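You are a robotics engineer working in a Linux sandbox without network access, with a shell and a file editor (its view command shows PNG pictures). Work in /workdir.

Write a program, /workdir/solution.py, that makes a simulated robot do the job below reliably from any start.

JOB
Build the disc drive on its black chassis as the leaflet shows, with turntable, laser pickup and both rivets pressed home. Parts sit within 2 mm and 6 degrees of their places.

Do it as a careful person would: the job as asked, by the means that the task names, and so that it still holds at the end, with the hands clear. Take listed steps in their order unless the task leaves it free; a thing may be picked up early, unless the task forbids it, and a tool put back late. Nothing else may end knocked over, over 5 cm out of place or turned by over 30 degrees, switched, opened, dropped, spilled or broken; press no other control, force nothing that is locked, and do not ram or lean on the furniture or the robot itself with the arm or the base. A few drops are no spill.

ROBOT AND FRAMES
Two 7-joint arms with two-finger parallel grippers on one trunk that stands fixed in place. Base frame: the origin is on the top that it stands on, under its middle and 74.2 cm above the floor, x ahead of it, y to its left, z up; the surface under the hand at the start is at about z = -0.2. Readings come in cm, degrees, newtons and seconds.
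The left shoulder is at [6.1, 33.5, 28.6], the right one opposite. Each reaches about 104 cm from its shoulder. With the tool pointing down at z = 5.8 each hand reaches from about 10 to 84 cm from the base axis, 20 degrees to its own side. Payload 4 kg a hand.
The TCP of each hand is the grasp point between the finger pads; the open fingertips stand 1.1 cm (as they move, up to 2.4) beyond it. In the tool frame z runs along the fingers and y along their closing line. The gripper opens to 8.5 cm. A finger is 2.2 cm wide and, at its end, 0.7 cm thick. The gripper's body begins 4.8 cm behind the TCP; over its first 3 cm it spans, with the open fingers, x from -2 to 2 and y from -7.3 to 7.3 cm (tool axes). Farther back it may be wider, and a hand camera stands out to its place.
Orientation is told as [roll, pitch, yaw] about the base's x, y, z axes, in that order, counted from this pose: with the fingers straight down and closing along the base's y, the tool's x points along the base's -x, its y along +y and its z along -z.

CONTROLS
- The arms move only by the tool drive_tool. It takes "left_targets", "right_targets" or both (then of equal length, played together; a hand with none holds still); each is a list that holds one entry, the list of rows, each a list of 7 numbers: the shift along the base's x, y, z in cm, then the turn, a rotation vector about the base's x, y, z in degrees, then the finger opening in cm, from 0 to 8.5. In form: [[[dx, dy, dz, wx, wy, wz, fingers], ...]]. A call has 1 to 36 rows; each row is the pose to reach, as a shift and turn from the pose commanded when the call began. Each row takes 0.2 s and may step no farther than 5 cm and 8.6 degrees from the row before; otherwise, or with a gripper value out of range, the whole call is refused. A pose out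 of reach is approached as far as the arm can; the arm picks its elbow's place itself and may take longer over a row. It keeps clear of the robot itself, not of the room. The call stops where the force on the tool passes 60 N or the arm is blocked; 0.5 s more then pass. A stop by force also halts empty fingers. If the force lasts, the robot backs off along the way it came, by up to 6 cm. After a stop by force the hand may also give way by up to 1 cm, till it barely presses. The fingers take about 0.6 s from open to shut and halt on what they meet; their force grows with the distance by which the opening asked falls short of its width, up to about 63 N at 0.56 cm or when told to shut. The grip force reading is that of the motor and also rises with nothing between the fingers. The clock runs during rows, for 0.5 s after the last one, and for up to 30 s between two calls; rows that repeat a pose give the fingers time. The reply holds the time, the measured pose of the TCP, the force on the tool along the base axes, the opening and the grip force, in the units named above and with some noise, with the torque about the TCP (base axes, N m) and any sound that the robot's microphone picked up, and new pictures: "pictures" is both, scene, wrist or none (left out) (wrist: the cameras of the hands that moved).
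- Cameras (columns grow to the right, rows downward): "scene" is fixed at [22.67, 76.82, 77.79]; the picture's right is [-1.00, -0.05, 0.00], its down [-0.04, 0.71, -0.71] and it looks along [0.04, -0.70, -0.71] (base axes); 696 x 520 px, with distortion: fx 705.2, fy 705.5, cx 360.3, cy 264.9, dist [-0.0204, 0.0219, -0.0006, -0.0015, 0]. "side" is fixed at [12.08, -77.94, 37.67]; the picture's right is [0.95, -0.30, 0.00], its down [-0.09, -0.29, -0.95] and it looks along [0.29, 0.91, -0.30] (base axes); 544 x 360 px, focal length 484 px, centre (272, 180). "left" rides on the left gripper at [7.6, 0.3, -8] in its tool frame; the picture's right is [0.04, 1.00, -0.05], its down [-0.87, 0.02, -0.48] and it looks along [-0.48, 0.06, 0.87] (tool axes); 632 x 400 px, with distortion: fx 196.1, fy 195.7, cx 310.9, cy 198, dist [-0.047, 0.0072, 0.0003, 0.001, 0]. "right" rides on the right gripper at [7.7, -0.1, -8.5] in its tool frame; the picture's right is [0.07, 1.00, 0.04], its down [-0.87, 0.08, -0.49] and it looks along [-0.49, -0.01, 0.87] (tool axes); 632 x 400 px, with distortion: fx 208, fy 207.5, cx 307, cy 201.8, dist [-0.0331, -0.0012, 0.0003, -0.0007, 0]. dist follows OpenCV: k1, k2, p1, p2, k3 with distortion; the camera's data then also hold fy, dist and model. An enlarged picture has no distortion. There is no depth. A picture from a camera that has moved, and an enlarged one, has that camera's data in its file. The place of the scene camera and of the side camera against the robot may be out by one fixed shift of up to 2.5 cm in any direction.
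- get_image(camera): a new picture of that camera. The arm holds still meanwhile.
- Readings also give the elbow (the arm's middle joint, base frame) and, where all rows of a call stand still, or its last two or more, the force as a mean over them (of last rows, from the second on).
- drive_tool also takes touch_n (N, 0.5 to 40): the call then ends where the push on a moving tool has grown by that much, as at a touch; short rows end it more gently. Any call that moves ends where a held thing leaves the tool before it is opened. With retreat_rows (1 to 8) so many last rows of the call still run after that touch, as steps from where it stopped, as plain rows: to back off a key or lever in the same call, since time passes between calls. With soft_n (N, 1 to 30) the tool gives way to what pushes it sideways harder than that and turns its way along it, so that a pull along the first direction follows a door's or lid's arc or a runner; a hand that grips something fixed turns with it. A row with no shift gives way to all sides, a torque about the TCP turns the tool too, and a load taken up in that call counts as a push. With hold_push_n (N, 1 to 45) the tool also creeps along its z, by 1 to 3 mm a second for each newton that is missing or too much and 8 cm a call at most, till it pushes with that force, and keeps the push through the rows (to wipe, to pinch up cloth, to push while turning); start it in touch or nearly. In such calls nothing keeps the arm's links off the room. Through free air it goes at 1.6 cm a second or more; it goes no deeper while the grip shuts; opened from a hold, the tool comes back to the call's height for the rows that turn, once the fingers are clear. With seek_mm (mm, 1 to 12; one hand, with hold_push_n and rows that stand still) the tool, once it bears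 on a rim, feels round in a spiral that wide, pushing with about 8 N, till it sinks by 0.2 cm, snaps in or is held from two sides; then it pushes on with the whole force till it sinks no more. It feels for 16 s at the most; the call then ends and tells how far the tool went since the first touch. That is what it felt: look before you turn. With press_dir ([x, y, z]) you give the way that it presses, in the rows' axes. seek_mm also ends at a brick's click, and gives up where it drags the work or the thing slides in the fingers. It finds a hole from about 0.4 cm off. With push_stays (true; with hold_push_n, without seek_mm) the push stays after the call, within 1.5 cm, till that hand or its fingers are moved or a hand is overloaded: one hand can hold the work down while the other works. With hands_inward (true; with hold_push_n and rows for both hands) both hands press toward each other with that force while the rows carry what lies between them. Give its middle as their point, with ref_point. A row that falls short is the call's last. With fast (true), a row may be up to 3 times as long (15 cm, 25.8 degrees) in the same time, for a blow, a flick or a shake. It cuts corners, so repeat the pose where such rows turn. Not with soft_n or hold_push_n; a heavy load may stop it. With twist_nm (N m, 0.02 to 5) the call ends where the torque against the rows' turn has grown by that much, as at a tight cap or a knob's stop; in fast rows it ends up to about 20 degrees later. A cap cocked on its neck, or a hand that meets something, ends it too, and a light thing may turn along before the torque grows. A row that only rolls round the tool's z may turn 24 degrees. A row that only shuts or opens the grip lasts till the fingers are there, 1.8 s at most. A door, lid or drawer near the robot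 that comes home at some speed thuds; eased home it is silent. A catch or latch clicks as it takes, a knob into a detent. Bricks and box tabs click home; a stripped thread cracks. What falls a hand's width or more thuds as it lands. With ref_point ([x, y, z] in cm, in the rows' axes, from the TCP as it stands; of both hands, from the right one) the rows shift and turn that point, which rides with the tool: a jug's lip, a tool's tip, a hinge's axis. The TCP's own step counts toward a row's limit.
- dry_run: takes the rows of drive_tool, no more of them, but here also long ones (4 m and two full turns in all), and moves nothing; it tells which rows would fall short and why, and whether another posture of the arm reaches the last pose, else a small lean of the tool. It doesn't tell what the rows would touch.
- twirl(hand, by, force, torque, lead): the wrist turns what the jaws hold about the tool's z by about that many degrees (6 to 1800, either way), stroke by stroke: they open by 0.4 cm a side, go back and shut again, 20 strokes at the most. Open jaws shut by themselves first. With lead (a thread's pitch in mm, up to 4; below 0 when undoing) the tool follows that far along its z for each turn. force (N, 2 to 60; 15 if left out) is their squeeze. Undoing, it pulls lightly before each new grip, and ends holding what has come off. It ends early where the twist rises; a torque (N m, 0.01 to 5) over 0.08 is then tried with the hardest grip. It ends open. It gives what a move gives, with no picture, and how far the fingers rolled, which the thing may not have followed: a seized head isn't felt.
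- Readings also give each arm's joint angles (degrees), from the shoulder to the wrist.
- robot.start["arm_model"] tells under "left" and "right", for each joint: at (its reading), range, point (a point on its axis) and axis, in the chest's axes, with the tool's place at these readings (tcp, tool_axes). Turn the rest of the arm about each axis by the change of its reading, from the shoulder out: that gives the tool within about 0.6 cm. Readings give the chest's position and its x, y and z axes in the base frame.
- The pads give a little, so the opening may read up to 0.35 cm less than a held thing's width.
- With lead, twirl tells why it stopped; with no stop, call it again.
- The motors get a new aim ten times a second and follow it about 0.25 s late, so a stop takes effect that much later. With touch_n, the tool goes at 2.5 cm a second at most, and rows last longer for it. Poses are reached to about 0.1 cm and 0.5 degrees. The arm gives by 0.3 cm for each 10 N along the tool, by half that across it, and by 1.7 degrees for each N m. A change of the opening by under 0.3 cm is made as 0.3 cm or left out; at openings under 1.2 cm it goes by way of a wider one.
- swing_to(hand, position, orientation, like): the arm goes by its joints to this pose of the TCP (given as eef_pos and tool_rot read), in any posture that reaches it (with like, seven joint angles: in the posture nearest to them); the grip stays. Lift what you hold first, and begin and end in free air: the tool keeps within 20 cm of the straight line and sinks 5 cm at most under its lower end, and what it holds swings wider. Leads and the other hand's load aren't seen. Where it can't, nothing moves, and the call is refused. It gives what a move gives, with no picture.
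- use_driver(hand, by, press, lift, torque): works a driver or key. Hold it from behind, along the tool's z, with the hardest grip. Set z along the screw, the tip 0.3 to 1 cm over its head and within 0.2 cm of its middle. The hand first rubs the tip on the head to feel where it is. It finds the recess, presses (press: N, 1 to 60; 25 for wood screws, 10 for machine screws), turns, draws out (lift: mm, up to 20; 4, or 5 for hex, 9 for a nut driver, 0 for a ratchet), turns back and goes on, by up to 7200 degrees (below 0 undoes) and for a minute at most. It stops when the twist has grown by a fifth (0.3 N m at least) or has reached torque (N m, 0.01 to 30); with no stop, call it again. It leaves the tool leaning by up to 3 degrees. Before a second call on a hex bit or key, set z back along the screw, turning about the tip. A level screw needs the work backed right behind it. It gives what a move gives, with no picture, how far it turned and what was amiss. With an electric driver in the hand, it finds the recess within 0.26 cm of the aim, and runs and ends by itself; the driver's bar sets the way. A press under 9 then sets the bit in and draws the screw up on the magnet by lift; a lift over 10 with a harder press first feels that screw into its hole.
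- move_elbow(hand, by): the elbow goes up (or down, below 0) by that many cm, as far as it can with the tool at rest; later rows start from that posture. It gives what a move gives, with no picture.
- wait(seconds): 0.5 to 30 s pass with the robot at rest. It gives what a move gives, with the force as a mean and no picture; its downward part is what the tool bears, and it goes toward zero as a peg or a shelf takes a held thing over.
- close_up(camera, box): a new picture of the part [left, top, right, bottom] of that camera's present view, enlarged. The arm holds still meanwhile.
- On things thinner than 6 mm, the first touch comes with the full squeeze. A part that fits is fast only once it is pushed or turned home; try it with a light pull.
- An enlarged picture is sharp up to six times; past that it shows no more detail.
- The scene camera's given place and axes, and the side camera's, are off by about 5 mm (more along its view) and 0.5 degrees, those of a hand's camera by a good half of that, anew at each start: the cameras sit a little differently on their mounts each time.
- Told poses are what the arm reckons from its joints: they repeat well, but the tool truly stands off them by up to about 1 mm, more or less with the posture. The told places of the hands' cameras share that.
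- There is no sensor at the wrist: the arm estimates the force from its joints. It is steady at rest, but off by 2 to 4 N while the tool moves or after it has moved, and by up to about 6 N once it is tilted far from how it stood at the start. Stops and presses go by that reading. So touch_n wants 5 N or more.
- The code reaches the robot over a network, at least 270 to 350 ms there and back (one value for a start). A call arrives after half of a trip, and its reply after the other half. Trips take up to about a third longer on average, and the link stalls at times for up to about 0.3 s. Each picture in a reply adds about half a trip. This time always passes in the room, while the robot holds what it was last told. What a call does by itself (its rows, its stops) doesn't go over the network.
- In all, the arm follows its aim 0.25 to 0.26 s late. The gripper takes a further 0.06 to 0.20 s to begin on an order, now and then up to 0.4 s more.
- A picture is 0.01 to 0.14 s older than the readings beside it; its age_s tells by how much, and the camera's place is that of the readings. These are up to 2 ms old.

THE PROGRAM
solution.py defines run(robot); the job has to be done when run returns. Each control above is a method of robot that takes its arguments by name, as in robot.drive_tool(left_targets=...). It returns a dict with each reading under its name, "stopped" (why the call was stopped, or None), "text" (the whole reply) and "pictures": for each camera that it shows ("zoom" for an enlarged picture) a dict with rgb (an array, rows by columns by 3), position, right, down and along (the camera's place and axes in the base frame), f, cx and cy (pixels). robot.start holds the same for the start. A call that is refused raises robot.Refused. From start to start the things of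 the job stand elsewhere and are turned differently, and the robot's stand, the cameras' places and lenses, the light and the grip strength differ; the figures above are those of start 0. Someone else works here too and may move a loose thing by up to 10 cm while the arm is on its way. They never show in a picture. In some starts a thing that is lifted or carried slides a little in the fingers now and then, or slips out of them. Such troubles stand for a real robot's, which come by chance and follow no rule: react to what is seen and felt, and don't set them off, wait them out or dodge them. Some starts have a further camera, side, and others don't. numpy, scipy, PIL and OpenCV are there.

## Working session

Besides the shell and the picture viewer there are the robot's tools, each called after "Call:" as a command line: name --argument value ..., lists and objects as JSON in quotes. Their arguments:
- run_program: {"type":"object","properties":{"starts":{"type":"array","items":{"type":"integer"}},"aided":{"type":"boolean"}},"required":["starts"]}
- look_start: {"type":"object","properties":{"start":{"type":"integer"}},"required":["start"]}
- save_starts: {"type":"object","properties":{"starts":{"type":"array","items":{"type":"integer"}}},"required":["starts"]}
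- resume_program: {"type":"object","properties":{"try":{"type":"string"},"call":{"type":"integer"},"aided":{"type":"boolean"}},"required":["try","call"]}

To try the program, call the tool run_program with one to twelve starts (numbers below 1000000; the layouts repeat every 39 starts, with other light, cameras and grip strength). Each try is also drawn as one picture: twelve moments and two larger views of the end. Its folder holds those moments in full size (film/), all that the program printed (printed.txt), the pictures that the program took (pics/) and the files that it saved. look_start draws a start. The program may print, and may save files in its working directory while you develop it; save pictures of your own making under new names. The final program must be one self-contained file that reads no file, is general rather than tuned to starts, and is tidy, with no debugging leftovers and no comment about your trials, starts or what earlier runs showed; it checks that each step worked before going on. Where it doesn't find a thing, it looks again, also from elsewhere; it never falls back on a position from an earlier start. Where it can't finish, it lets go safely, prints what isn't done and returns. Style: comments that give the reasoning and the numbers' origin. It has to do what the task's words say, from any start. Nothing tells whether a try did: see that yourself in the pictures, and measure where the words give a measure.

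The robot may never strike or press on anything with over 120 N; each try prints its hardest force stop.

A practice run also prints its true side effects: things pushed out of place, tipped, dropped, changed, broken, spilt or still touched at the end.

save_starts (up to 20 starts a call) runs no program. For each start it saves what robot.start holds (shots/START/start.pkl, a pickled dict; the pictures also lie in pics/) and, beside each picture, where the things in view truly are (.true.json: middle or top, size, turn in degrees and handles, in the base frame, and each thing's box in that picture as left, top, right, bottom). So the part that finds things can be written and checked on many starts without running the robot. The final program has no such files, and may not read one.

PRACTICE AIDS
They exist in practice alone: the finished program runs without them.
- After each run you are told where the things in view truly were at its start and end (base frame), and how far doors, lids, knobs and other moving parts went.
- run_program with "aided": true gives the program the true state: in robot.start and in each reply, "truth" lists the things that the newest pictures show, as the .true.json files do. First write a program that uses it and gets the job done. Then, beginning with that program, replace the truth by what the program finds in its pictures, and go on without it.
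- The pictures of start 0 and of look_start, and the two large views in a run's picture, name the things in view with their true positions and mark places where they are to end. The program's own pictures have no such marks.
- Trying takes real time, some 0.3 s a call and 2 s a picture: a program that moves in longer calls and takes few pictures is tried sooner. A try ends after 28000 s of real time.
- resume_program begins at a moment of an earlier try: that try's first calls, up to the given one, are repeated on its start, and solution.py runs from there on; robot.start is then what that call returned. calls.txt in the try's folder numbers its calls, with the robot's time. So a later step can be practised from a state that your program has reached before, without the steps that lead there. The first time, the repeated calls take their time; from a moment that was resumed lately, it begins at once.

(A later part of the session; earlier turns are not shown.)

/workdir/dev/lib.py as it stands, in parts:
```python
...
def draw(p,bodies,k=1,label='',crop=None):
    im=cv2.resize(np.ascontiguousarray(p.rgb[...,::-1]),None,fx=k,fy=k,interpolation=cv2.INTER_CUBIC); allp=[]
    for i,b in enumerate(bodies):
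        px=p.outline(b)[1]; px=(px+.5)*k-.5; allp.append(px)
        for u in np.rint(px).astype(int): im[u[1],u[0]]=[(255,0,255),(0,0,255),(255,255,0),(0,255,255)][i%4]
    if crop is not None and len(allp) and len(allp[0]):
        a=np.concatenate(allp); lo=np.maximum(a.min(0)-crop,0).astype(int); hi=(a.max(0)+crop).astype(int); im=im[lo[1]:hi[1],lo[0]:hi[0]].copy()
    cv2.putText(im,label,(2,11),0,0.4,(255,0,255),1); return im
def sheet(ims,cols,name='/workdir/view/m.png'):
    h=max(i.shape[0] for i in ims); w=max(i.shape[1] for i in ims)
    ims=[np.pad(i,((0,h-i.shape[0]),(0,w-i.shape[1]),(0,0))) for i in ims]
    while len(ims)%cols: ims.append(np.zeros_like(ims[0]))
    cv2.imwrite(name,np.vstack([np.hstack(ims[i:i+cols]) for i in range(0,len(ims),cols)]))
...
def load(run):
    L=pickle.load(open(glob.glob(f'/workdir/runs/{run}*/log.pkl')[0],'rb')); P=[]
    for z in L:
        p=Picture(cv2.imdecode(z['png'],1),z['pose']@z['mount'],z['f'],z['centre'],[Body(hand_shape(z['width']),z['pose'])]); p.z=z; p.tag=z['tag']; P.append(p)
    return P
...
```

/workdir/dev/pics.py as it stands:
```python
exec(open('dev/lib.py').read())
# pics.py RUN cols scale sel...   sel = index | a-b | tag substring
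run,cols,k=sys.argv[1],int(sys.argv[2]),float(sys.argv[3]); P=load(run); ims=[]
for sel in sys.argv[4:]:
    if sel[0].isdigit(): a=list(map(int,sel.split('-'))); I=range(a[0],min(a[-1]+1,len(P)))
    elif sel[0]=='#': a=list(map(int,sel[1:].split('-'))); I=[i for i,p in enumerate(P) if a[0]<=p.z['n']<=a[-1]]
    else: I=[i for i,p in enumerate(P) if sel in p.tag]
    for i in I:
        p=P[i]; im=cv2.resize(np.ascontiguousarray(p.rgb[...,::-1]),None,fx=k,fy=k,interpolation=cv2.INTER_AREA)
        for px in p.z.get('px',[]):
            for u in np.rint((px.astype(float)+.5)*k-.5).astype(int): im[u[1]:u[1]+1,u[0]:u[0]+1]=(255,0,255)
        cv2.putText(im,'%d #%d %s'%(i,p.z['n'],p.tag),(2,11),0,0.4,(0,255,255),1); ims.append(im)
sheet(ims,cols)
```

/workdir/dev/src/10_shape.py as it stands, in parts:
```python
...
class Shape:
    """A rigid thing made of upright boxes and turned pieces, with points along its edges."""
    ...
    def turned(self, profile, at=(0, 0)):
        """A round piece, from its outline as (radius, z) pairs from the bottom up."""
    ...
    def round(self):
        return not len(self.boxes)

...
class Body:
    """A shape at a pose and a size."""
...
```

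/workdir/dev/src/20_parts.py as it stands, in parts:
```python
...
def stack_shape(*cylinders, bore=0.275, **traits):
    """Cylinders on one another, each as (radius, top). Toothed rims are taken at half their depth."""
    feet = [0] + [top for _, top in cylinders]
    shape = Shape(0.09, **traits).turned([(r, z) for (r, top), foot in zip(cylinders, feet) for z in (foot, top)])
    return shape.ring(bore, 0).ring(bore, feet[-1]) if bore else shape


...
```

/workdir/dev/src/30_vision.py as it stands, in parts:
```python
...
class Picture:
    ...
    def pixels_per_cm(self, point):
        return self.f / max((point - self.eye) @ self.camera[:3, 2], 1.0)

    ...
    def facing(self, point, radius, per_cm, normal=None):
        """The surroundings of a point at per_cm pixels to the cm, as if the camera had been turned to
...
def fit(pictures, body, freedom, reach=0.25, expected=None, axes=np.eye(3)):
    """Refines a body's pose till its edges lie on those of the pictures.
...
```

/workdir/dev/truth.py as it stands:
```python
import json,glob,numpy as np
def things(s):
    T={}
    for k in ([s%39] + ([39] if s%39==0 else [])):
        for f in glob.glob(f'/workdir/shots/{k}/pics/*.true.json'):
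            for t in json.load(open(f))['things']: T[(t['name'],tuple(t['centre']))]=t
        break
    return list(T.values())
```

Call:
run_program --starts '[0,46,61]'

```text
start 0: the program ran to its end; ended at 493 s after 285 calls; force stops 0; side effects: none; picture: runs/011_start0/film.png
truly, at the start (base frame, cm): rubber damper middle [20.7, 20.9, 1.5], turned 179.0 degrees; rubber damper middle [25.7, 31.8, 1.5], turned -30.0 degrees; rubber damper middle [18.3, 30.4, 1.5], turned 94.0 degrees; rubber damper middle [27.1, 28.9, 1.5], turned -1.0 degrees; motor frame middle [42.1, -16.7, 1.7], turned 55.0 degrees; large gear middle [41.5, 33.5, 1.8], turned -75.0 degrees; double gear middle [46.0, -2.2, 2.0], turned -60.0 degrees; belt pulley middle [30.7, -13.2, 1.9], turned -170.0 degrees; clamp bridge middle [24.0, -14.7, 1.3], turned -172.0 degrees; disc clamper middle [31.2, 27.2, 1.8], turned 114.0 degrees; laser pickup middle [22.2, 2.5, 1.5], turned -2.0 degrees; disc turntable middle [25.8, -26.9, 1.4], turned -98.0 degrees; push rivet middle [22.9, 27.0, 1.4], turned 33.0 degrees; push rivet middle [16.3, 5.1, 1.4], turned -78.0 degrees; drive chassis middle [33.7, 4.3, 4.0], turned -84.0 degrees; teal job board middle [32.7, 4.1, 1.2], turned -84.0 degrees
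truly, at the end (base frame, cm): rubber damper middle [31.4, 5.9, 2.8], turned -129.0 degrees; rubber damper middle [35.7, 6.4, 2.8], turned -137.0 degrees; rubber damper middle [32.4, -3.9, 2.8], turned 87.0 degrees; rubber damper middle [36.7, -3.4, 2.8], turned 2.0 degrees; motor frame middle [34.1, 1.2, 4.5], turned -84.0 degrees; large gear middle [29.4, 10.5, 3.1], turned -82.0 degrees; double gear middle [32.6, 12.1, 3.3], turned -79.0 degrees; belt pulley middle [35.5, 11.2, 4.1], turned -172.0 degrees; clamp bridge middle [24.0, -14.7, 1.3], turned -172.0 degrees; disc clamper middle [31.2, 27.2, 1.8], turned 114.0 degrees; laser pickup middle [22.2, 2.5, 1.5], turned -2.0 degrees; disc turntable middle [25.8, -26.9, 1.4], turned -98.0 degrees; push rivet middle [22.9, 27.0, 1.4], turned 33.0 degrees; push rivet middle [16.3, 5.1, 1.4], turned -78.0 degrees; yellow signal lead middle [35.9, -68.9, 0.0]; yellow signal plug middle [45.0, -61.2, 0.3], turned 101.0 degrees
Trying again: the large gear isn't where it was.
Trying again: the right hand found no way to its goal.
Trying again: the turntable isn't where it was.
Trying again: the left hand found no way to its goal.
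Trying again: no hand can get its camera there.
Trying again: no hand can get its camera there.
Trying again: no hand can get its camera there.
Trying again: no hand can get its camera there.
Trying again: no hand can get its camera there.
Trying again: no hand can get its camera there.
Stopped: the turntable couldn't be fitted.
Not done: turntable, laser pickup, clamp bridge, disc clamper, rear rivet, front rivet.

start 46: the program ran to its end; ended at 676 s after 410 calls; force stops 0; side effects: none; picture: runs/011_start46/film.png
truly, at the start (base frame, cm): rubber damper middle [31.9, 32.7, 1.6], turned -25.0 degrees; rubber damper middle [25.5, -4.1, 1.6], turned 94.0 degrees; rubber damper middle [20.4, 5.3, 1.6], turned 175.0 degrees; rubber damper middle [46.2, 26.2, 1.6], turned 122.0 degrees; motor frame middle [41.4, -17.5, 1.8], turned 149.0 degrees; large gear middle [44.6, 31.4, 1.9], turned -93.0 degrees; double gear middle [48.4, 18.1, 2.1], turned 14.0 degrees; belt pulley middle [38.3, 27.0, 2.0], turned -158.0 degrees; clamp bridge middle [22.6, -18.1, 1.4], turned -90.0 degrees; disc clamper middle [25.1, -25.6, 1.9], turned -35.0 degrees; laser pickup middle [33.9, -12.2, 1.6], turned 92.0 degrees; disc turntable middle [18.5, -26.1, 1.5], turned 124.0 degrees; push rivet middle [33.6, 18.5, 1.5], turned -26.0 degrees; push rivet middle [26.6, 9.1, 1.5], turned -84.0 degrees; drive chassis middle [36.2, 2.3, 4.0], turned -96.0 degrees; teal job board middle [35.1, 2.4, 1.3], turned -96.0 degrees
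truly, at the end (base frame, cm): rubber damper middle [38.5, 3.9, 2.9], turned 177.0 degrees; rubber damper middle [34.3, 4.4, 2.9], turned 102.0 degrees; rubber damper middle [33.3, -5.3, 2.9], turned 159.0 degrees; rubber damper middle [37.5, -5.7, 2.9], turned 115.0 degrees; motor frame middle [35.9, -0.7, 4.5], turned -96.0 degrees; large gear middle [33.3, 9.1, 3.1], turned -94.0 degrees; double gear middle [36.6, 10.0, 3.4], turned -10.0 degrees; belt pulley middle [39.2, 8.5, 4.2], turned -166.0 degrees; clamp bridge middle [36.2, 2.2, 7.1], turned -96.0 degrees; disc clamper middle [36.2, 2.2, 7.3], turned -37.0 degrees; laser pickup middle [35.8, -2.3, 5.4], turned -96.0 degrees; disc turntable middle [36.2, 2.2, 5.3], turned 125.0 degrees; push rivet middle [33.6, 18.6, 1.5], turned 64.0 degrees; push rivet middle [26.7, 9.1, 1.5], turned 6.0 degrees; yellow signal plug middle [38.0, -64.7, 0.5], turned 134.0 degrees; white signal plug middle [31.5, -59.9, 0.5], turned 33.0 degrees
Trying again: the rear blue damper isn't where it was.
Trying again: the fingers missed the rear blue damper.
Trying again: the front orange damper isn't where it was.
Trying again: the right hand found no way to its goal.
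Trying again: no hand can get its camera there.
Trying again: no hand can get its camera there.
Trying again: no hand can get its camera there.
Trying again: no hand can get its camera there.
Trying again: no hand can get its camera there.
Trying again: no hand can get its camera there.
Trying again: no hand can get its camera there.
Stopped: the rear rivet couldn't be fitted.
Not done: rear rivet, front rivet.

start 61: the program ran to its end; ended at 462 s after 253 calls; force stops 0; side effects: none; picture: runs/011_start61/film.png
truly, at the start (base frame, cm): rubber damper middle [33.2, 9.6, 0.9], turned -145.0 degrees; rubber damper middle [41.1, 23.6, 0.0], turned 177.0 degrees; rubber damper middle [22.4, 13.2, 0.9], turned -113.0 degrees; rubber damper middle [53.2, 16.8, 0.1], turned 88.0 degrees; motor frame middle [41.6, -27.0, 1.1], turned -67.0 degrees; large gear middle [48.7, 22.1, 1.2], turned 69.0 degrees; double gear middle [47.4, -1.5, 1.4], turned 67.0 degrees; belt pulley middle [29.7, 17.1, 1.3], turned 97.0 degrees; clamp bridge middle [24.6, -26.6, 0.8], turned 173.0 degrees; disc clamper middle [47.0, 11.8, 1.2], turned 168.0 degrees; laser pickup middle [30.8, -28.0, 0.9], turned -65.0 degrees; disc turntable middle [34.2, -35.4, 0.9], turned 15.0 degrees; push rivet middle [24.4, 17.0, 0.9], turned 130.0 degrees; push rivet middle [34.3, -22.1, 0.9], turned -80.0 degrees; drive chassis middle [35.8, -7.1, 3.3], turned -93.0 degrees; teal job board middle [34.8, -7.0, 0.6], turned -93.0 degrees
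truly, at the end (base frame, cm): rubber damper middle [33.9, -5.1, 2.2], turned -143.0 degrees; rubber damper middle [38.0, -5.3, 2.2], turned -68.0 degrees; rubber damper middle [22.4, 13.2, 0.9], turned -113.0 degrees; rubber damper middle [53.2, 16.8, 0.1], turned 88.0 degrees; motor frame middle [41.6, -27.0, 1.1], turned -67.0 degrees; large gear middle [32.7, -0.5, 2.4], turned 75.0 degrees; double gear middle [35.9, 0.5, 2.7], turned 47.0 degrees; belt pulley middle [38.5, -0.9, 3.4], turned 79.0 degrees; clamp bridge middle [24.6, -26.6, 0.8], turned 173.0 degrees; disc clamper middle [47.0, 11.8, 1.2], turned 168.0 degrees; laser pickup middle [30.8, -28.0, 0.9], turned -65.0 degrees; disc turntable middle [34.2, -35.4, 0.9], turned 15.0 degrees; push rivet middle [24.5, 17.1, 0.9], turned 41.0 degrees; push rivet middle [34.4, -22.1, 0.9], turned 9.0 degrees; white signal plug middle [37.0, -63.5, -0.2], turned 112.0 degrees; white signal plug middle [35.7, -70.7, -0.2], turned 102.0 degrees
Trying again: the front blue damper doesn't show between the fingers.
Trying again: the fingers missed the front blue damper.
Trying again: the rear orange damper isn't where it was.
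Trying again: the rear orange damper isn't where it was.
Trying again: the rear orange damper isn't where it was.
Trying again: the right hand found no way to its goal.
Trying again: the rear orange damper isn't where it was.
Trying again: the right hand found no way to its goal.
Trying again: the right hand found no way to its goal.
Trying again: the rear orange damper isn't where it was.
Stopped: the rear orange damper couldn't be fitted.
Not done: rear orange damper, front orange damper, motor frame, turntable, laser pickup, clamp bridge, disc clamper, rear rivet, front rivet.
```

```bash
cd /workdir; grep -v '^  #' runs/011_start46/log.txt | grep -v '^scan' | sed 's/, / /g; s/-0\.0\([] ]\)/0\1/g; s/0\.0\([] ]\)/0\1/g' | cut -c1-250 | head -135
```

```text
lay_out [36.26 1.98 0.6] -95.95 1.06 [0 0 0 0 0 0] [1.0 1.0 1.0]
calibration [-0.16 0.28 0.16 -0.94 0.4 0.29 0.03 -0.1 -0.28 0.77 -0.8 -0.61 -0.32 0.07 -0.17 -0.1 0.42 0.04 0.46 -0.25 0.29 0.46 -0.06 0.26 0.52 0.43 0.01 0.22 0 -0.26 -0.6 0.15 0.26 0.66 0.1] [-0.09 -0.21 0.05 0.09 0.23 0.04]
lay_out [36.22 2.26 0.92] -95.88 1.05 [0.16 -0.07 0.15 -0.22 0.07 -0.08] [1.0 1.06 1.19]
calibration [-0.12 -0.14 -0.32 -0.56 0.69 0.15 0.36 -0.26 0.37 0.71 -0.64 -0.06 -0.49 0.47 0.5 -0.37 0.45 0.21 0.24 -0.06 -0.56 0.9 -0.48 -0.3 0.08 -0.74 0 0.61 0.02 0.04 0.42 0.17 0.13 0 -1.23] [0.01 0.15 0.06 0.04 0 -0.43]
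lay_out [36.12 2.27 0.75] -95.84 1.05 [-0.16 0 -0.02 0.21 0.05 -0.38] [1.0 1.04 1.14]
leaflet True [-1.09 16.28 -0.9] 1.09
== large gear 0
grounded [-0.06 -0.01 -0.16 -0.29 1.22 0]
lies [44.53 31.42 1.75] 0 0.95
plan True 3.26 left 0 0 0.0
before grip 0.56 0.85 88.85 [-0.01 -0.02 0 0.03 -0.04 0]
gripped 1.6 1.68 20.7
in hand 0.51 0.81 59.39 [-0.07 0.13 -0.01 2.09 0.47 0.01]
in hand 0.51 0.7 55.13 [-0.02 -0.05 -0.07 0.17 -0.22 0]
chassis 0.59 404.11 [-0.01 -0.07 -0.03 0.03 0.02 -0.04]
down [-0.08 0.08 0.06 0.25 0.34 -0.03] entry 1.58 lift 0.0
behold 0.61 0.85 109.73 [-0.01 0.05 0.03 0.16 -1.29 0]
== double gear 0
grounded [-0.02 0.01 -0.06 0.44 0.37 0]
lies [48.33 18.08 2.02] 0 0.95
plan True 3.24 left 0 0.04 0.0
before grip 0.57 0.84 78.66 [-0.01 0.04 0 0.02 -0.03 0]
gripped 1.39 1.47 20.7
in hand 0.54 0.81 55.18 [0.08 0.06 0 1.89 -1.79 0.05]
in hand 0.6 0.75 65.79 [-0.03 -0.03 -0.02 -0.21 0.28 0]
chassis 0.62 534.98 [-0.07 0.01 0.01 -0.04 0.04 -0.02]
down [-0.05 -0.06 2.33 0.04 -0.04 -0.02] entry 2.21 lift 0.0
sought [0.08 0.04 0.07 0.64 -0.25 -0.03] clock: 195.2
left_eef_pos: [36.64 10.04 5.96]
left_tool_rot: [-0.7 -1.6 -147.8]
left_force: [1.4 1.9 1.6]
left_mean force: [0.43 1.5 5.26]
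left_torque: [-0.28 0.23 -0.01]
left_width: 1.47
left_gripper_force: 20.6
left_joint angles: [36.8 32.8 1.7 116.4 -4.1 32.1 -64.1]
left_elbow: [24.61 19.8 63.9]
right_eef_pos: [38.5 -65.47 36.07]
right_tool_rot: [0 0.1 135.0]
right_force
behold 0.57 0.76 80.42 [0.01 0.06 0.07 0.8 0.1 0]
== belt pulley 0
grounded [-0.02 0.01 -0.01 0.83 0.75 0]
lies [38.33 26.98 1.91] 0 0.95
plan True 3.62 left 0 0.06 0.0
before grip 0.51 0.55 44.54 [-0.03 -0.06 0 0.03 -0.07 0]
gripped 1.39 1.47 20.6
in hand 0.58 0.79 70.28 [-0.06 -0.02 0 0.73 2.17 0.08]
in hand 0.65 0.8 87.8 [-0.01 0 -0.2 2.0 -3.54 -0.12]
chassis 0.62 529.69 [0 0 -0.01 -0.04 0.04 0.07]
down [-0.03 -0.02 -0.02 0.38 -0.24 0.02] entry 1.87 lift 0.0
behold 0.65 0.77 116.81 [0.01 0 -0.07 0.59 -1.33 0]
== rear blue damper 0
TROUBLE the rear blue damper isn't where it was
== rear blue damper 1
grounded [0.01 -0.03 -0.09 -0.43 -0.77 0]
lies [31.87 32.68 1.49] 0 0.95
plan True 6.06 left 15.0 14.89 0.0
before grip 0.39 0.37 -9.72 [0.02 -0.02 0 -0.03 0.01 0]
gripped 1.68 1.63 2.9
TROUBLE the fingers missed the rear blue damper
== rear blue damper 2
grounded [0.01 0 -0.03 0.33 -0.96 0]
lies [31.85 32.72 1.49] 0 0.95
plan True 6.14 left 15.0 14.89 0.0
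before grip 0.43 0.41 3.46 [0.01 -0.03 0 -0.01 0.04 0]
gripped 1.68 1.63 4.3
in hand 0.31 0.52 -0.91 [-0.06 0.02 0 1.21 0.82 -0.01]
in hand 0.37 0.46 6.19 [0.09 0.03 -0.13 -0.2 2.25 -0.04]
chassis 0.6 384.07 [0.12 0.04 0.08 0 -0.05 -0.04]
down [0.06 -0.01 -0.01 0.03 0.02 -0.03] entry 2.39 lift 0.0
behold 0.59 0.7 50.85 [0.06 0.01 -0.13 0.19 -0.64 0]
== front blue damper 0
grounded [0 0 -0.04 -0.47 -0.36 0]
lies [25.39 -4.03 1.49] 0 0.95
plan True 2.9 left 0 0.07 0.0
before grip 0.5 0.33 14.22 [-0.03 -0.06 0 0 -0.06 0]
gripped 1.68 1.63 4.2
in hand 0.52 0.61 33.64 [0.08 -0.08 0 0.1 -2.86 0]
in hand 0.55 0.67 38.86 [-0.01 -0.01 0.03 -0.06 -0.31 0]
chassis 0.64 447.43 [-0.04 0.02 -0.05 0.07 0.01 0.01]
down [0.01 0.02 0.11 -0.28 0.04 -0.04] entry 2.39 lift 0.0
behold 0.61 0.64 50.75 [0.02 0.05 -0.07 0.07 -0.29 0]
== rear orange damper 0
grounded [0 -0.01 -0.12 -1.25 0.96 0]
lies [46.06 26.16 1.49] 0 0.95
plan True 3.38 left 0 0.07 0.0
before grip 0.5 0.41 17.7 [0.03 -0.05 0 0.03 0.03 0]
gripped 1.68 1.63 5.6
in hand 0.5 0.65 31.22 [0.05 0.11 0 2.5 1.93 -0.02]
in hand 0.36 0.85 16.02 [-0.04 0.06 -0.12 -2.07 -1.59 -0.02]
chassis 0.66 365.72 [-0.05 0.07 0 0.01 0.02 0]
down [0.01 0.02 -0.04 -0.16 -0.07 0.01] entry 2.39 lift 0.0
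behold 0.71 0.82 73.95 [-0.03 -0.06 -0.09 0.54 0.28 0]
== front orange damper 0
grounded [0.02 0 0.04 -0.07 -0.68 0]
lies [20.34 5.36 1.49] 0.01 0.94
plan True 3.99 left 0.01 0.09 0.0
before grip 0.03 0.03 -104.33 [0 -0.03 0 0 0 0]
TROUBLE the front orange damper isn't where it was
== front orange damper 1
grounded [-0.05 -0.01 -0.01 -0.33 1.91 0]
lies [23.55 -0.64 1.49] 0 0.95
plan True 2.76 left 0 0.09 0.0
before grip 0.52 0.44 24.43 [0 0.03 0 -0.03 0.03 0]
gripped 1.68 1.63 3.6
in hand 0.53 0.7 38.02 [-0.1 -0.01 0 -1.87 2.04 -0.02]
in hand 0.34 0.73 9.6 [-0.01 -0.03 -0.04 2.88 -2.16 -0.06]
chassis 0.67 232.22 [0.01 -0.09 0.02 0.01 -0.03 0.08]
down [-0.02 -0.03 0.03 0.21 -0.03 0.05] entry 2.39 lift 0.0
behold 0.65 0.68 62.74 [0.04 -0.02 -0.07 -0.82 0.32 0]
== motor frame 0
grounded [0 0.01 0.07 -0.93 0.28 0.03]
lies [41.32 -17.44 1.7] 0 0.95
plan True 4.63 left 0 0.06 0.0
before grip 0.46 0.37 144.77 [0.04 -0.1 -0.01 -0.05 -0.12 -0.03]
gripped 5.99 6.0 19.8
in hand 0.46 0.41 147.22 [0 0.1 -0.02 0.01 -0.94 0.07]
in hand 0.65 0.76 390.81 [0 -0.08 -0.17 -1.23 -0.28 -0.05]
chassis 0.62 325.78 [0.01 0.01 0 0.02 -0.02 -0.03]
down [0 0.02 -0.03 0.08 -0.13 -0.24] entry 0.91 lift 0.0
behold 0.65 0.82 386.76 [0.03 -0.01 -0.09 -0.27 -0.22 -0.1]
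== turntable 0
grounded [0.01 0 0.14 -0.29 0 0]
lies [18.44 -26.1 1.44] 0 0.94
plan True 4.82 left 0 0.06 0.0
before grip 0.41 0.24 -26.76 [-0.04 -0.07 0 0 -0.01 0]
gripped 2.94 2.92 19.9
in hand 0.5 0.39 24.43 [0.07 0 -0.01 -0.76 -1.02 0]
in hand 0.58 0.64 65.21 [-0.05 0.18 -0.19 1.43 0.87 0.01]
chassis 0.7 416.33 [-0.02 -0.03 -0.01 -0.01 0.01 -0.03]
down [0.08 0.03 -0.06 -0.05 -0.02 -0.02] entry 0.74 lift 0.0
behold 0.72 0.84 132.44 [0.04 0.01 -0.05 0.36 0.06 0]
touched [0.02 0.04 0.21 0.03 0.17 0.14]
pressed [0.04 0.04 -0.02 -0.01 -0.24 0.14] clock: 504.7
```

```bash
cd /workdir && cat > dev/lg <<'EOF'
#!/bin/sh
# lg RUN : compact log
sed 's/, / /g; s/-0\.0\([] ]\)/0\1/g; s/\.0\([] ]\)/\1/g' /workdir/runs/$1*/log.txt | grep -v '^left_\|^right_\|^chest'
EOF
chmod +x dev/lg; dev/lg 011_start46 | awk '/== turntable 0/,/== laser/' | cut -c1-260; python3 dev/pics.py 011_start46 4 0.45 "large gear:" "front blue damper:"
```

```text
== turntable 0
  #277 463/436s l drive 9  [17.12 -28.91 12.88] [0 -0.2 -119.8] F [1.3 1 -0.7] w 8.51 0.1 q [88 52 20 58 -17 71 -130]  
  #279 466/439s l drive 12  [17.83 -25.16 12.72] [0 0.1 144.9] F [-0.2 -0.7 0.2] w 8.51 0.1 q [77 47 -2 68 1 64 -44]  
  #280 469/440s l drive 8  [18.1 -23.11 12.68] [-0.3 0.1 90.2] F [0.5 -0.8 0.6] w 8.51 0.1 q [69 46 -15 73 13 62 3]  
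grounded [0.01 0 0.14 -0.29 0 0]
lies [18.44 -26.1 1.44] 0 0.94
plan True 4.82 left 0 0.06 0.0
  #282 472/444s l drive 2  [18.47 -26.07 5.55] [0.2 -0.2 95.1] F [-0.2 0.9 0.2] w 3.96 0 q [71 54 -13 68 12 58 -1]  
before grip 0.41 0.24 -26.76 [-0.04 -0.07 0 0 -0.01 0]
  #284 474/445s l drive 1  [18.45 -26.22 4.93] [-0.3 0 95.1] F [-0.5 1.1 0.2] w 3.96 0 q [71 55 -13 68 13 57 -1]  
  #285 475/446s l drive 1  [18.36 -26.11 5.11] [0.2 -0.1 95] F [0.2 0.8 -0.4] w 3.96 0.1 q [71 55 -13 68 13 57 -1]  
  #286 476/447s l drive 1  [18.47 -26.18 4.92] [0.3 -0.1 95.1] F [-0.5 1.4 -0.3] w 3.96 0.1 q [71 55 -13 68 13 57 -1]  
  #287 478/448s l drive 6 {'touch_n': 7} [18.42 -26.18 3.41] [-0.3 0 95.1] F [-0.3 0.8 0.6] w 3.96 0.1 q [71 56 -13 69 13 55 -1]  
  #288 481/452s l drive 1  [18.41 -26.17 3.41] [-0.3 0 95.1] F [-0.5 1.1 0.6] w 2.92 19.9 q [71 56 -13 69 13 55 -1]  
gripped 2.94 2.92 19.9
in hand 0.5 0.39 24.43 [0.07 0 -0.01 -0.76 -1.02 0]
  #290 483/457s l drive 3  [18.37 -26.15 5.89] [-0.2 0 95.1] F [0.5 0.7 -1.5] w 2.92 20 q [71 54 -13 68 13 58 -1]  
  #291 486/460s l drive 14  [36.11 2.22 8.89] [-0.2 0.2 95] F [0.6 2 0.6] w 2.92 19.7 q [35 33 -14 107 12 40 27]  
in hand 0.58 0.64 65.21 [-0.05 0.18 -0.19 1.43 0.87 0.01]
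chassis 0.7 416.33 [-0.02 -0.03 -0.01 -0.01 0.01 -0.03]
  #294 489/463s l drive 1  [36.07 2.05 8.44] [-0.1 0.8 95] F [0.7 1.9 0.3] w 2.92 20.2 q [35 34 -14 107 12 39 27]  
  #295 491/468s l drive 7 {'touch_n': 7} [36.15 2.1 7.35] [-0.1 0.7 95] F [-0.9 1.5 1.3] w 2.92 20 q [35 35 -14 107 13 37 27]  
down [0.08 0.03 -0.06 -0.05 -0.02 -0.02] entry 0.74 lift 0.0
  #296 492/470s l drive 1  [36.15 2.09 7.36] [-0.2 0.3 95] F [-1.2 1.5 1.2] w 3.91 0 q [35 35 -14 107 13 38 27]  
  #297 494/471s l drive 3  [36.1 2.07 10.91] [-0.3 0.3 95] F [0.2 1 -2.2] w 3.91 0.1 q [34 31 -15 105 12 43 28]  
behold 0.72 0.84 132.44 [0.04 0.01 -0.05 0.36 0.06 0]
  #299 496/473s l drive 1  [36.1 2.07 10.91] [-0.2 0.3 95] F [0.3 0.9 -2.1] w 0 14.9 q [34 31 -15 105 12 43 28]  
  #300 497/473s l drive 1  [36.1 2.27 9.61] [0.2 0.1 99.4] F [-0.5 1.8 0.5] w 0 15.3 q [35 33 -14 106 11 41 24]  
  #301 498/474s l drive 1  [36.11 2.21 9.24] [0.3 0.1 99.4] F [-0.8 1.8 1.1] w 0 15 q [35 33 -14 106 11 41 24]  
  #302 499/475s l drive 1  [36.07 2.16 9.13] [-0.4 -0.2 98.8] F [0.5 2.1 0.1] w 0 15.5 q [36 33 -13 106 12 41 24]  
  #303 500/476s l drive 1  [36.05 2.24 9.23] [0.2 0 99.4] F [-0.3 1.9 -0.7] w 0 15.5 q [35 33 -14 106 11 41 24]  
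  #304 502/478s l drive 8 {'touch_n': 7} [36.1 2.26 8.49] [0.2 -0.1 99.3] F [0.2 1 1.5] w 0 10.9 q [35 34 -13 106 11 40 24] stopped in row 8 (left hand): the force on the tool changed by as much as was asked; the commanded pose now lies on the row's line as fa
touched [0.02 0.04 0.21 0.03 0.17 0.14]
  #305 505/485s l drive 8 {'hold_push_n': 42} [36.12 2.26 8.26] [-0.2 0 99.3] F [-6.2 9.6 41.9] w 0 11.2 q [36 34 -13 107 12 39 23]  {'heard': 'snap'}
pressed [0.04 0.04 -0.02 -0.01 -0.24 0.14] clock: 504.7
  #306 506/489s l drive 4  [36.03 2.3 10.81] [0 0 98.8] F [0.1 0.7 -1.3] w 0 14.7 q [35 31 -14 105 11 43 25]  
behold 0.71 0.83 117.15 [0.06 0.02 -0.18 0.89 0.31 0]
== laser pickup 0
```

View /workdir/view/m.png

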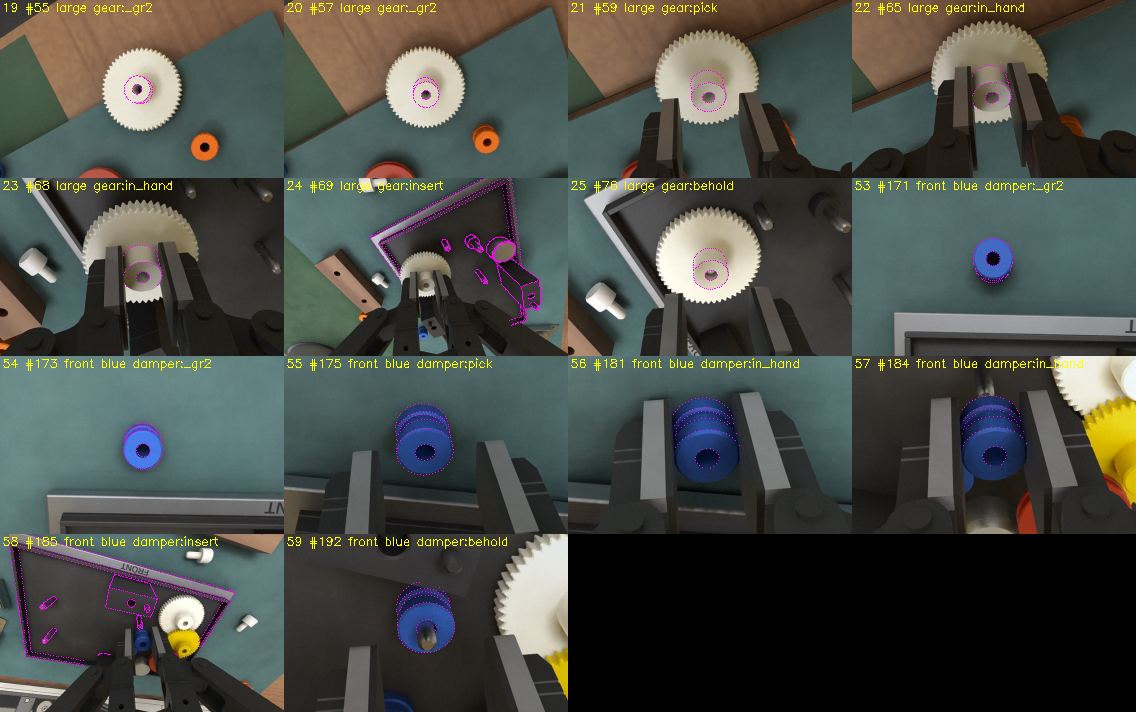

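```bash
cd /workdir && for r in 0 46 61; do echo "--- $r"; dev/lg 011_start$r | grep -B5 -A2 "no way" | cut -c1-150 | head -30; done
```

```text
--- 0
  #128 225/208s l drive 8  [28.73 29.08 11.74] [-22.4 0 -89.9] F [-0.8 -1.7 0.1] w 8.53 0 q [11 24 6 122 -5 55 -90]  
grounded [0.04 0.01 0.06 -0.88 -2.26 0]
lies [25.77 31.91 1.44] 0 0.97
plan True 7 right 0 0.1 0.0
  #130 234/216s l drive 12  [38.59 65.42 36.04] [0.2 0.2 -134.7] F [0.4 -1 -0.9] w 8.53 0.2 q [-37 20 11 72 -4 88 3]  
TROUBLE the right hand found no way to its goal
  #131 235/217s r drive 1  [38.6 -65.47 35.97] [0.3 0.1 134.9] F [1.6 0.2 -1.2] w 8.53 0.1 q [-13 24 51 73 -19 90 17]  
  #132 236/218s r drive 3  [38.6 -65.42 39.01] [0.2 0.1 134.9] F [2.5 -0.1 -0.9] w 8.53 0.1 q [-14 24 51 67 -18 96 16]  
--
grounded [0 0 -0.03 -0.61 -0.47 0]
lies [25.75 -26.83 1.39] 0 0.97
plan True 7.29 left 0 0.08 0.0
  #269 463/428s r drive 17  [39.83 -52.12 30.88] [-0.2 -6.7 94.8] F [0.6 -1.6 -1.4] w 8.53 0.1 q [2 17 49 91 -17 82 -35]  
  #270 465/429s r drive 7  [38.49 -65.59 36] [-0.4 0.3 134.7] F [2.3 -0.7 -1] w 8.53 0.1 q [-18 22 42 73 -15 89 13]  
TROUBLE the left hand found no way to its goal
  #271 466/430s l drive 1  [38.59 65.5 36.08] [-0.1 0.3 -134.9] F [-0.9 -0.6 -0.6] w 8.53 0 q [-17 22 43 73 -15 89 13]  
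  #272 468/431s l drive 3  [38.55 65.49 39.04] [-0.1 0.3 -134.9] F [-2.3 -1.8 -0.6] w 8.53 0.1 q [-18 22 43 67 -15 95 13]  
--- 46
grounded [0.03 0.01 -0.24 0.72 1.55 1.38]
lies [33.54 18.54 1.51] 90.06 1.02
plan True 26.51 right 15.06 74.9 0.62
  #392 641/631s l drive 14  [42.86 46.61 25.62] [8.5 3.8 156.6] F [1 -1.9 -0.7] w 8.49 0.1 q [-32 17 -7 96 -6 70 51]  
  #393 644/632s l drive 11  [38.59 65.48 36.01] [0 0.1 -134.9] F [-0.1 -0.1 -2.1] w 8.49 0.1 q [-37 20 12 72 -4 87 3]  
TROUBLE the right hand found no way to its goal
  #394 645/633s r drive 1  [38.51 -65.47 36.08] [0 0.1 135] F [-1.1 0.7 -0.6] w 8.51 0.1 q [-27 20 27 72 -9 88 8]  
  #395 647/634s r drive 3  [38.51 -65.45 39.12] [0 0.1 135] F [0 -0.3 -2.1] w 8.51 0 q [-27 20 27 67 -9 94 8]  
--- 61
  #217 359/335s l drive 3  [44.39 13.98 8.99] [11.7 18.7 -147.7] F [-0.8 0.9 -0.6] w 8.53 0.1 q [53 28 25 127 0 7 -63]  
grounded [0 0.01 0.06 -0.01 -0.29 0.14]
lies [53.21 16.87 0.14] 91.69 -0.01
plan True 17.89 right 46.69 45.1 0.7
  #219 377/355s l drive 16  [38.6 65.43 35.96] [0 0.3 -135.2] F [-1.5 -0.5 -1.7] w 8.53 0.1 q [-21 21 37 73 -13 88 12]  
TROUBLE the right hand found no way to its goal
  #220 379/356s r drive 1  [38.52 -65.55 35.98] [0.3 -0.2 134.9] F [-0.4 0.1 -0.3] w 8.53 0.2 q [-19 23 41 72 -14 90 13]  
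  #221 380/357s r drive 3  [38.58 -65.54 39.02] [0.3 -0.2 134.9] F [0.1 -1.3 -1.1] w 8.53 0 q [-19 22 41 66 -14 95 12]  
--
  #232 398/369s l drive 3  [44.35 14.02 8.92] [11.8 18.7 -148.1] F [-1.6 0.5 -0.9] w 8.53 0 q [59 29 32 128 -30 8 -32]  
grounded [0 0.01 0.14 0.03 0.85 -0.19]
lies [53.23 16.86 0.13] 89.55 -0.0
plan True 17.22 right 60.45 30.12 0.35
  #234 413/388s l drive 16  [38.49 65.51 36.07] [0 0.4 -135] F [0.1 0 -1.2] w 8.53 0 q [-10 25 57 73 -21 91 19]  
TROUBLE the right hand found no way to its goal
  #235 414/389s r drive 1  [38.51 -65.57 35.98] [-0.1 0.2 135.3] F [0.5 -2.1 -0.2] w 8.53 0.1 q [-19 22 41 73 -14 89 13]  
  #236 416/390s r drive 3  [38.47 -65.54 39] [-0.1 0.2 135.3] F [0.4 -2.5 -0.3] w 8.53 0.1 q [-20 22 41 67 -14 94 13]  
--
  #240 424/397s l drive 3  [44.43 13.96 9.08] [11.3 18.9 -148.1] F [-0.1 1.3 -0.2] w 8.53 0 q [69 33 46 128 -56 14 -7]  
grounded [0 0 -0.02 -0.01 -0.27 0.23]
lies [53.19 16.88 0.14] 89.21 0.0
plan True 17.85 right 45.79 45.1 0.7
  #242 441/418s l drive 16  [38.42 65.5 35.99] [0.2 0.1 -135.2] F [0.4 -0.9 -0.5] w 8.53 0.1 q [-6 28 66 73 -26 93 24]  
TROUBLE the right hand found no way to its goal
  #243 442/419s r drive 1  [38.55 -65.58 36] [-0.1 -0.3 134.7] F [-2.9 -1.9 0.7] w 8.53 0.2 q [-19 22 40 72 -14 90 13]  
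  #244 444/420s r drive 3  [38.51 -65.55 39] [-0.1 -0.2 134.7] F [-0.3 -1.3 -1.1] w 8.53 0 q [-20 22 40 67 -14 95 12]  
```

```bash
cd /workdir && cat > dev/shapefit.py <<'EOF'
exec(open('dev/lib.py').read())
def views_of(key,runs):
    V=[]
    for r in runs:
        for p in load(r):
            if key in p.tag.split(':')[0] and 'bodies' in p.z and p.tag.split(':')[1]!='insert': V.append([p,*p.z['bodies'][0]])
    return V
def refine(make,par,V,fixed,per_cm=35):
    names=list(par); x=np.array([par[n] for n in names],float); free=[i for i,n in enumerate(names) if n not in fixed]
    sh=make(*x); V=[[p.facing(Body(sh,T,s).middle,sh.radius+.7,min(per_cm,p.pixels_per_cm(T[:3,3]))),T,s] for p,T,s in V]
    def total(x,upd=False):
        sh=make(*x); t=[]
        for v in V:
            f=fit([v[0]],Body(sh,v[1],v[2]),(1,1,1,3,3,3),.12); t.append(f.match)
            if upd: v[1]=f.body.pose
        return np.mean(t)
    total(x,True); b=total(x,True); print(len(V),'start %.3f'%b)
    for st in (.04,.02,.01):
        for i in free:
            for sg in (1,-1):
                ok=False
                while True:
                    y=x.copy(); y[i]+=sg*st; t=total(y)
                    if t>b+.001: x=y; b=total(x,True); ok=True
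                    else: break
                if ok: break
    print('end %.3f'%b,dict(zip(names,x.round(3).tolist())),flush=True)
    return [draw(p,[Body(make(*x),T,s)],1.5) for p,T,s in V]
EOF
cat > dev/t.py <<'EOF'
exec(open('dev/shapefit.py').read())
R=['011_start0','011_start46','011_start61']
if sys.argv[1]=='0':
    D={}
    for s in range(39):
        T=things(s); c=[t for t in T if t['name']=='drive chassis']
        if c:
            for t in T: D.setdefault(t['name'],[]).append(np.array(t['size'])/c[0]['size'][0]*22.4) if 'size' in t and len(t['size'])==3 else 0
    for k,v in D.items():
        if len(v)>20: print(k,np.mean(v,0))
    refine(lambda r,h,a,w,b:stack_shape((r,a),(w,h-a),(r,h),bore=b,twofold=True),dict(r=.8,h=1.4,a=.47,w=.7,b=.275),views_of('damper',R)[::2],['r'])
    refine(lambda r,h,a,b,t:Shape(0.08).turned([(r,0),(r,h),(a,h),(b,t)]),dict(r=1.4,h=.9,a=.75,b=.58,t=1.3),views_of('turntable',R),['r'])
    refine(lambda a,b,c,d,e,f:stack_shape((a,b),(c,d),(e,f),bore=0),dict(a=1.32,b=.68,c=1.7,d=.95,e=.76,f=2.0),views_of('clamper',R),['c','a'])
else:
    refine(lambda a,b,c,d,e:stack_shape((a,b),(c,d),bore=e,toothed=True),dict(a=2.33,b=.8,c=.76,d=1.9,e=.275),views_of('large gear',R),['d'])
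    refine(lambda a,b,c,d,e,f:stack_shape((.82,a),(b,c),(d,e),bore=f,toothed=True),dict(a=.85,b=2.03,c=1.37,d=.66,e=2.4,f=.275),views_of('double gear',R),['e'])
    refine(lambda a,b,c,d,e,f:stack_shape((.78,a),(b,c),(d,e),bore=f),dict(a=.65,b=1.9,c=1.18,d=.66,e=2.2,f=.275),views_of('pulley',R),['e','b'])
EOF
export OMP_NUM_THREADS=1; (python3 dev/t.py 0 > /tmp/d0 2>&1 & python3 dev/t.py 1 > /tmp/d1 2>&1; wait); cat /tmp/d0 /tmp/d1; grep -h "^gripped" runs/011_start{0,46,61}/log.txt | tr '\n' ';'
```

```text
rubber damper [1.6  1.6  1.41]
motor frame [11.19  5.7   1.8 ]
large gear [4.65 4.65 1.9 ]
double gear [4.04 4.04 2.4 ]
belt pulley [3.8 3.8 2.2]
clamp bridge [ 4.4  12.41  1.1 ]
disc clamper [3.4 3.4 2. ]
laser pickup [2.4  2.99 1.42]
disc turntable [2.8 2.8 1.3]
push rivet [1.3 1.3 2.3]
drive chassis [22.4  14.6   5.99]
disc drive leaflet [42.02 19.27 26.54]
41 start 0.697
end 0.708 {'r': 0.8, 'h': 1.37, 'a': 0.47, 'w': 0.64, 'b': 0.285}
9 start 0.726
end 0.744 {'r': 1.4, 'h': 0.88, 'a': 0.73, 'b': 0.59, 't': 1.29}
6 start 0.608
end 0.659 {'a': 1.32, 'b': 0.84, 'c': 1.7, 'd': 0.99, 'e': 0.77, 'f': 2.02}
21 start 0.563
end 0.605 {'a': 2.43, 'b': 0.72, 'c': 0.75, 'd': 1.9, 'e': 0.275}
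18 start 0.636
end 0.671 {'a': 0.93, 'b': 2.16, 'c': 1.33, 'd': 0.66, 'e': 2.4, 'f': 0.275}
18 start 0.759
end 0.785 {'a': 0.63, 'b': 1.9, 'c': 1.19, 'd': 0.68, 'e': 2.2, 'f': 0.275}
gripped 1.64 1.72 34.9;gripped 1.42 1.48 34.7;gripped 1.42 1.48 34.9;gripped 1.72 1.68 15.7;gripped 1.72 1.68 10.8;gripped 1.72 1.68 11.5;gripped 1.72 1.64 16.2;gripped 6.13 6.12 29.9;gripped 1.6 1.68 20.7;gripped 1.39 1.47 20.7;gripped 1.39 1.47 20.6;gripped 1.68 1.63 2.9;gripped 1.68 1.63 4.3;gripped 1.68 1.63 4.2;gripped 1.68 1.63 5.6;gripped 1.68 1.63 3.6;gripped 5.99 6.0 19.8;gripped 2.94 2.92 19.9;gripped 2.52 2.53 19.8;gripped 4.63 4.65 5.8;gripped 1.58 1.68 20.7;gripped 1.57 1.63 41.2;gripped 1.36 1.39 40.3;gripped 1.36 1.43 45.0;gripped 1.65 1.53 15.4;gripped 1.65 1.53 14.5;gripped 1.65 1.33 67.9;gripped 1.65 1.56 9.6;
```

```bash
cd /workdir && dev/lg 011_start61 | awk '/== front blue damper 0/,/== front blue damper 2/' | grep -v "^scan" | sed 's/q \[[^]]*\]//' | cut -c1-200 | grep -A9 -B2 gripped; dev/lg 011_start46 | awk '/== laser/,/== disc cl/' | sed 's/q \[[^]]*\]//' | cut -c1-160 | grep -A4 "gripped\|touched"; python3 dev/pics.py 011_start61 4 0.45 "front blue damper:in_h" "front blue damper:pick" "rear orange damper:_gr"
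```

```text
  #152 273/258s l drive 6 {'touch_n': 7} [33.29 9.76 2.75] [0.2 -0.1 -150.7] F [0.5 -0.2 -1.1] w 2.65 0.2   
  #153 275/260s l drive 1  [33.27 9.73 2.84] [0.3 -0.1 -150.8] F [-0.4 1.3 1.8] w 1.53 14.5   
gripped 1.65 1.53 14.5
in hand 0.29 0.4 -2.39 [-0.07 -0.09 0 -0.03 -0.04 0]
TROUBLE the front blue damper doesn't show between the fingers
  #155 277/264s l drive 4  [33.32 9.73 5.81] [0 -0.2 -150.8] F [-0.2 -0.5 -1.5] w 1.53 15.2   
  #156 278/265s l drive 3  [34.84 12.61 3.79] [0.3 0 -149.8] F [-1.3 0.6 -0.3] w 1.53 14.8   
  #157 280/266s l drive 5 {'touch_n': 7} [34.75 12.53 2.85] [0.3 0 -149.8] F [-1.5 1.3 0] w 1.53 14.5   
  #158 282/268s l drive 1  [34.75 12.52 2.85] [0.4 0 -149.8] F [-1.4 1.4 0] w 2.75 0   
  #159 283/269s l drive 3  [34.72 12.58 6.38] [0.4 0 -149.8] F [0.1 0.6 -1.1] w 2.75 0   
== front blue damper 1
  #160 284/270s l drive 2  [30.05 9.71 12.79] [0.2 -0.1 -149.6] F [-0.9 -0.1 -0.9] w 8.53 0.2   
--
  #169 296/279s l drive 6 {'touch_n': 7} [34.75 12.57 2.81] [0.1 -0.1 -151.8] F [-0.2 0.6 -1.1] w 2.65 0.1   
  #170 298/280s l drive 1  [34.75 12.56 2.81] [0.2 -0.1 -151.8] F [-0.3 0.6 -0.7] w 1.33 67.9   
gripped 1.65 1.33 67.9
TROUBLE the fingers missed the front blue damper
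  #171 299/282s l drive 1  [34.75 12.56 2.81] [0.2 -0.1 -151.8] F [-0.4 0.6 -0.8] w 1.84 0   
  #172 301/283s l drive 3  [34.73 12.56 5.85] [0.2 -0.1 -151.8] F [-0.8 0.3 -0.4] w 1.84 0.1   
== front blue damper 2
gripped 2.52 2.53 19.8
in hand 0.56 0.32 59.04 [-0.03 0.01 -0.02 0.11 0.37 0.45]
  #320 524/511s l drive 3  [33.81 -12.13 5.9] [0.1 0 1.9] F [-0.6 1.4 -1.6] w 2.53 20.1   
  #321 528/515s l drive 15  [35.05 -6.77 11.2] [0 0 96] F [0.6 -0.8 -1.1] w 2.53 20   
  #322 532/518s l drive 13  [35.61 -2.44 8.55] [-0.3 -0.2 173.9] F [-0.4 1.7 -0.3] w 2.53 19.8   
--
touched [-0.02 -0.06 0.19 -0.39 0.17 0.18]
  #338 552/545s l drive 8 {'hold_push_n': 42} [35.5 -3.39 8.19] [0.4 0.1 174.3] F [-8.8 8.4 41.5] w 0 10.8   
pressed [0 -0.16 0.03 -0.52 -0.12 0.18] clock: 552.1
  #339 554/549s l drive 4  [35.48 -3.27 10.57] [0 0 174.3] F [-0.5 1.9 -2] w 0 17   
behold 0.73 0.71 164.05 [0.06 -0.02 -0.08 -0.74 -1.21 -0.04]
--
gripped 4.63 4.65 5.8
in hand 0.78 0.73 236.65 [0.01 0.01 -0.01 -0.05 -0.04 -0.01]
  #353 577/567s l drive 3  [22.5 -18.09 5.61] [0.4 0.2 179.7] F [0 0.3 -2.2] w 4.65 6.1   
  #354 580/569s l drive 11  [36.05 2.3 10.3] [-0.1 -0.3 174.3] F [-2 2.5 0.4] w 4.65 5.5   
in hand 0.73 0.71 211.56 [-0.02 0 -0.03 -0.1 0.14 0.01]
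```

View /workdir/view/m.png

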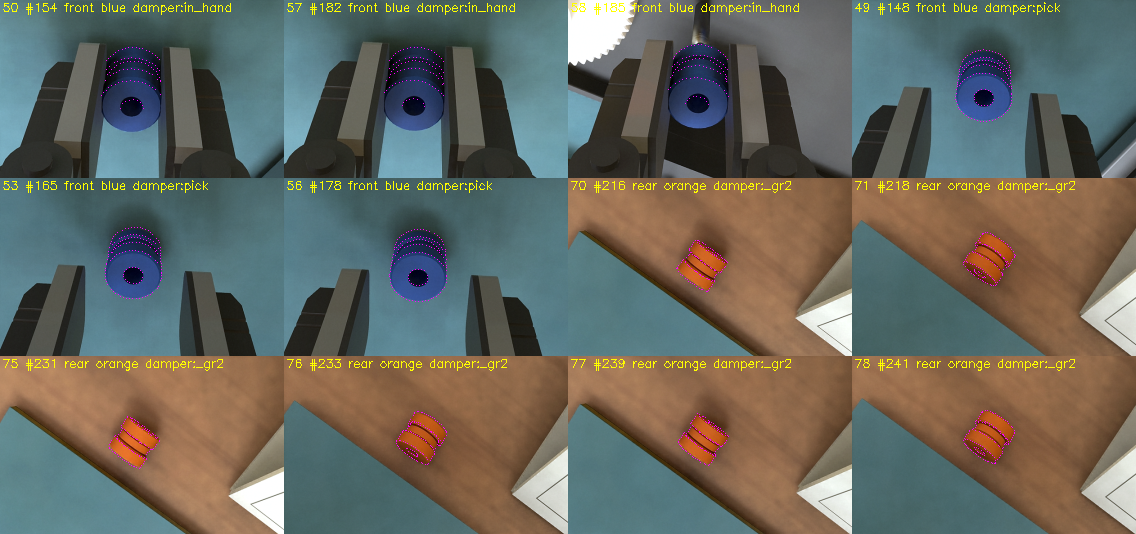

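```bash
cd /workdir && dev/lg 011_start46 | awk '/== clamp br/,/== rear riv/' | sed 's/q \[[^]]*\]//' | cut -c1-170 | grep -B1 "^down\|^behold\|^sought" | grep -v "^--"; dev/lg 011_start0 | grep "^down\|^sought" | cut -c1-80;  dev/lg 011_start61 | grep "^down\|^sought" | cut -c1-80; ls runs/011_start46 runs/011_start46/pics | head -20; python3 - <<'EOF'
exec(open('dev/lib.py').read())
P=load('011_start46'); I=[i for i,p in enumerate(P) if p.tag in('disc clamper:pick','disc clamper:behold','belt pulley:pick','turntable:behold')][:4]
sheet([P[i].rgb[40:360,120:500,::-1] for i in I],4)
EOF
```

```text
  #360 587/578s l drive 7 {'touch_n': 7} [36.15 2.25 8.76] [0.3 0 173.8] F [1 0.9 2.3] w 4.65 19.7   
down [0.06 0.03 0.1 -0.22 0.22 -0.27] entry 0.74 lift 0.0
  #362 589/581s l drive 3  [36.16 2.19 12.22] [0.3 0 173.8] F [1.5 0.9 -2.2] w 5.68 0.1   
behold 0.8 0.78 302.58 [0.01 -0.02 0.04 -0.16 0.21 -0.15]
  #384 624/613s l drive 8 {'touch_n': 7} [36.08 2.12 9.74] [-1.2 -1.5 60.9] F [0.1 0.6 5.3] w 1.68 20.9   
down [0.05 -0.06 0.25 -0.34 -0.1 0] entry 0.72 lift 0.0
  #386 627/618s l drive 3  [36.06 2.16 13] [-1.2 -1.7 60.9] F [0.1 0.3 -1.5] w 2.55 0.1   
behold 0.52 0.71 55.2 [0.03 -0.03 0.13 -1.25 -0.38 0]
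down [0.03 0.08 0.24 0.22 -0.01 -0.3] entry 1.61 lift 0.0
down [0.05 0.05 0.15 0.1 -0.22 0.01] entry 2.26 lift 0.0
down [-0.06 -0.1 0.15 0.28 -0.23 -0.51] entry 1.92 lift 0.0
down [0.05 0.02 0.07 0.01 -0.06 -0.4] entry 2.44 lift 0.0
down [-0.01 -0.02 0.05 -0.01 0 0.02] entry 2.44 lift 0.0
down [-0.02 0 0.14 0.09 -0.19 0.01] entry 2.44 lift 0.0
down [-0.05 -0.04 0.09 0.17 0.06 -0.02] entry 2.44 lift 0.0
down [0.04 -0.05 0.01 0.23 0.21 0.01] entry 0.94 lift 0.0
down [0.01 -0.03 0.11 -0.09 0.26 -0.08] entry 1.55 lift 0.0
down [-0.04 -0.02 0.02 -0.27 -0.09 0.01] entry 2.16 lift 0.0
down [0.01 -0.01 0.05 -0.02 -0.06 -0.36] entry 1.83 lift 0.0
down [0 -0.01 0.06 0.03 0.16 0.04] entry 2.34 lift 0.0
down [0.01 -0.02 0.16 0.26 -0.34 0.01] entry 2.34 lift 0.0
runs/011_start46:
calls.txt
film
film.png
log.pkl
log.txt
pics
printed.txt
solution.py

runs/011_start46/pics:
000_left.json
000_left.png
000_right.json
000_right.png
000_scene.json
000_scene.png
000_side.json
000_side.png
009_zoom.json
```

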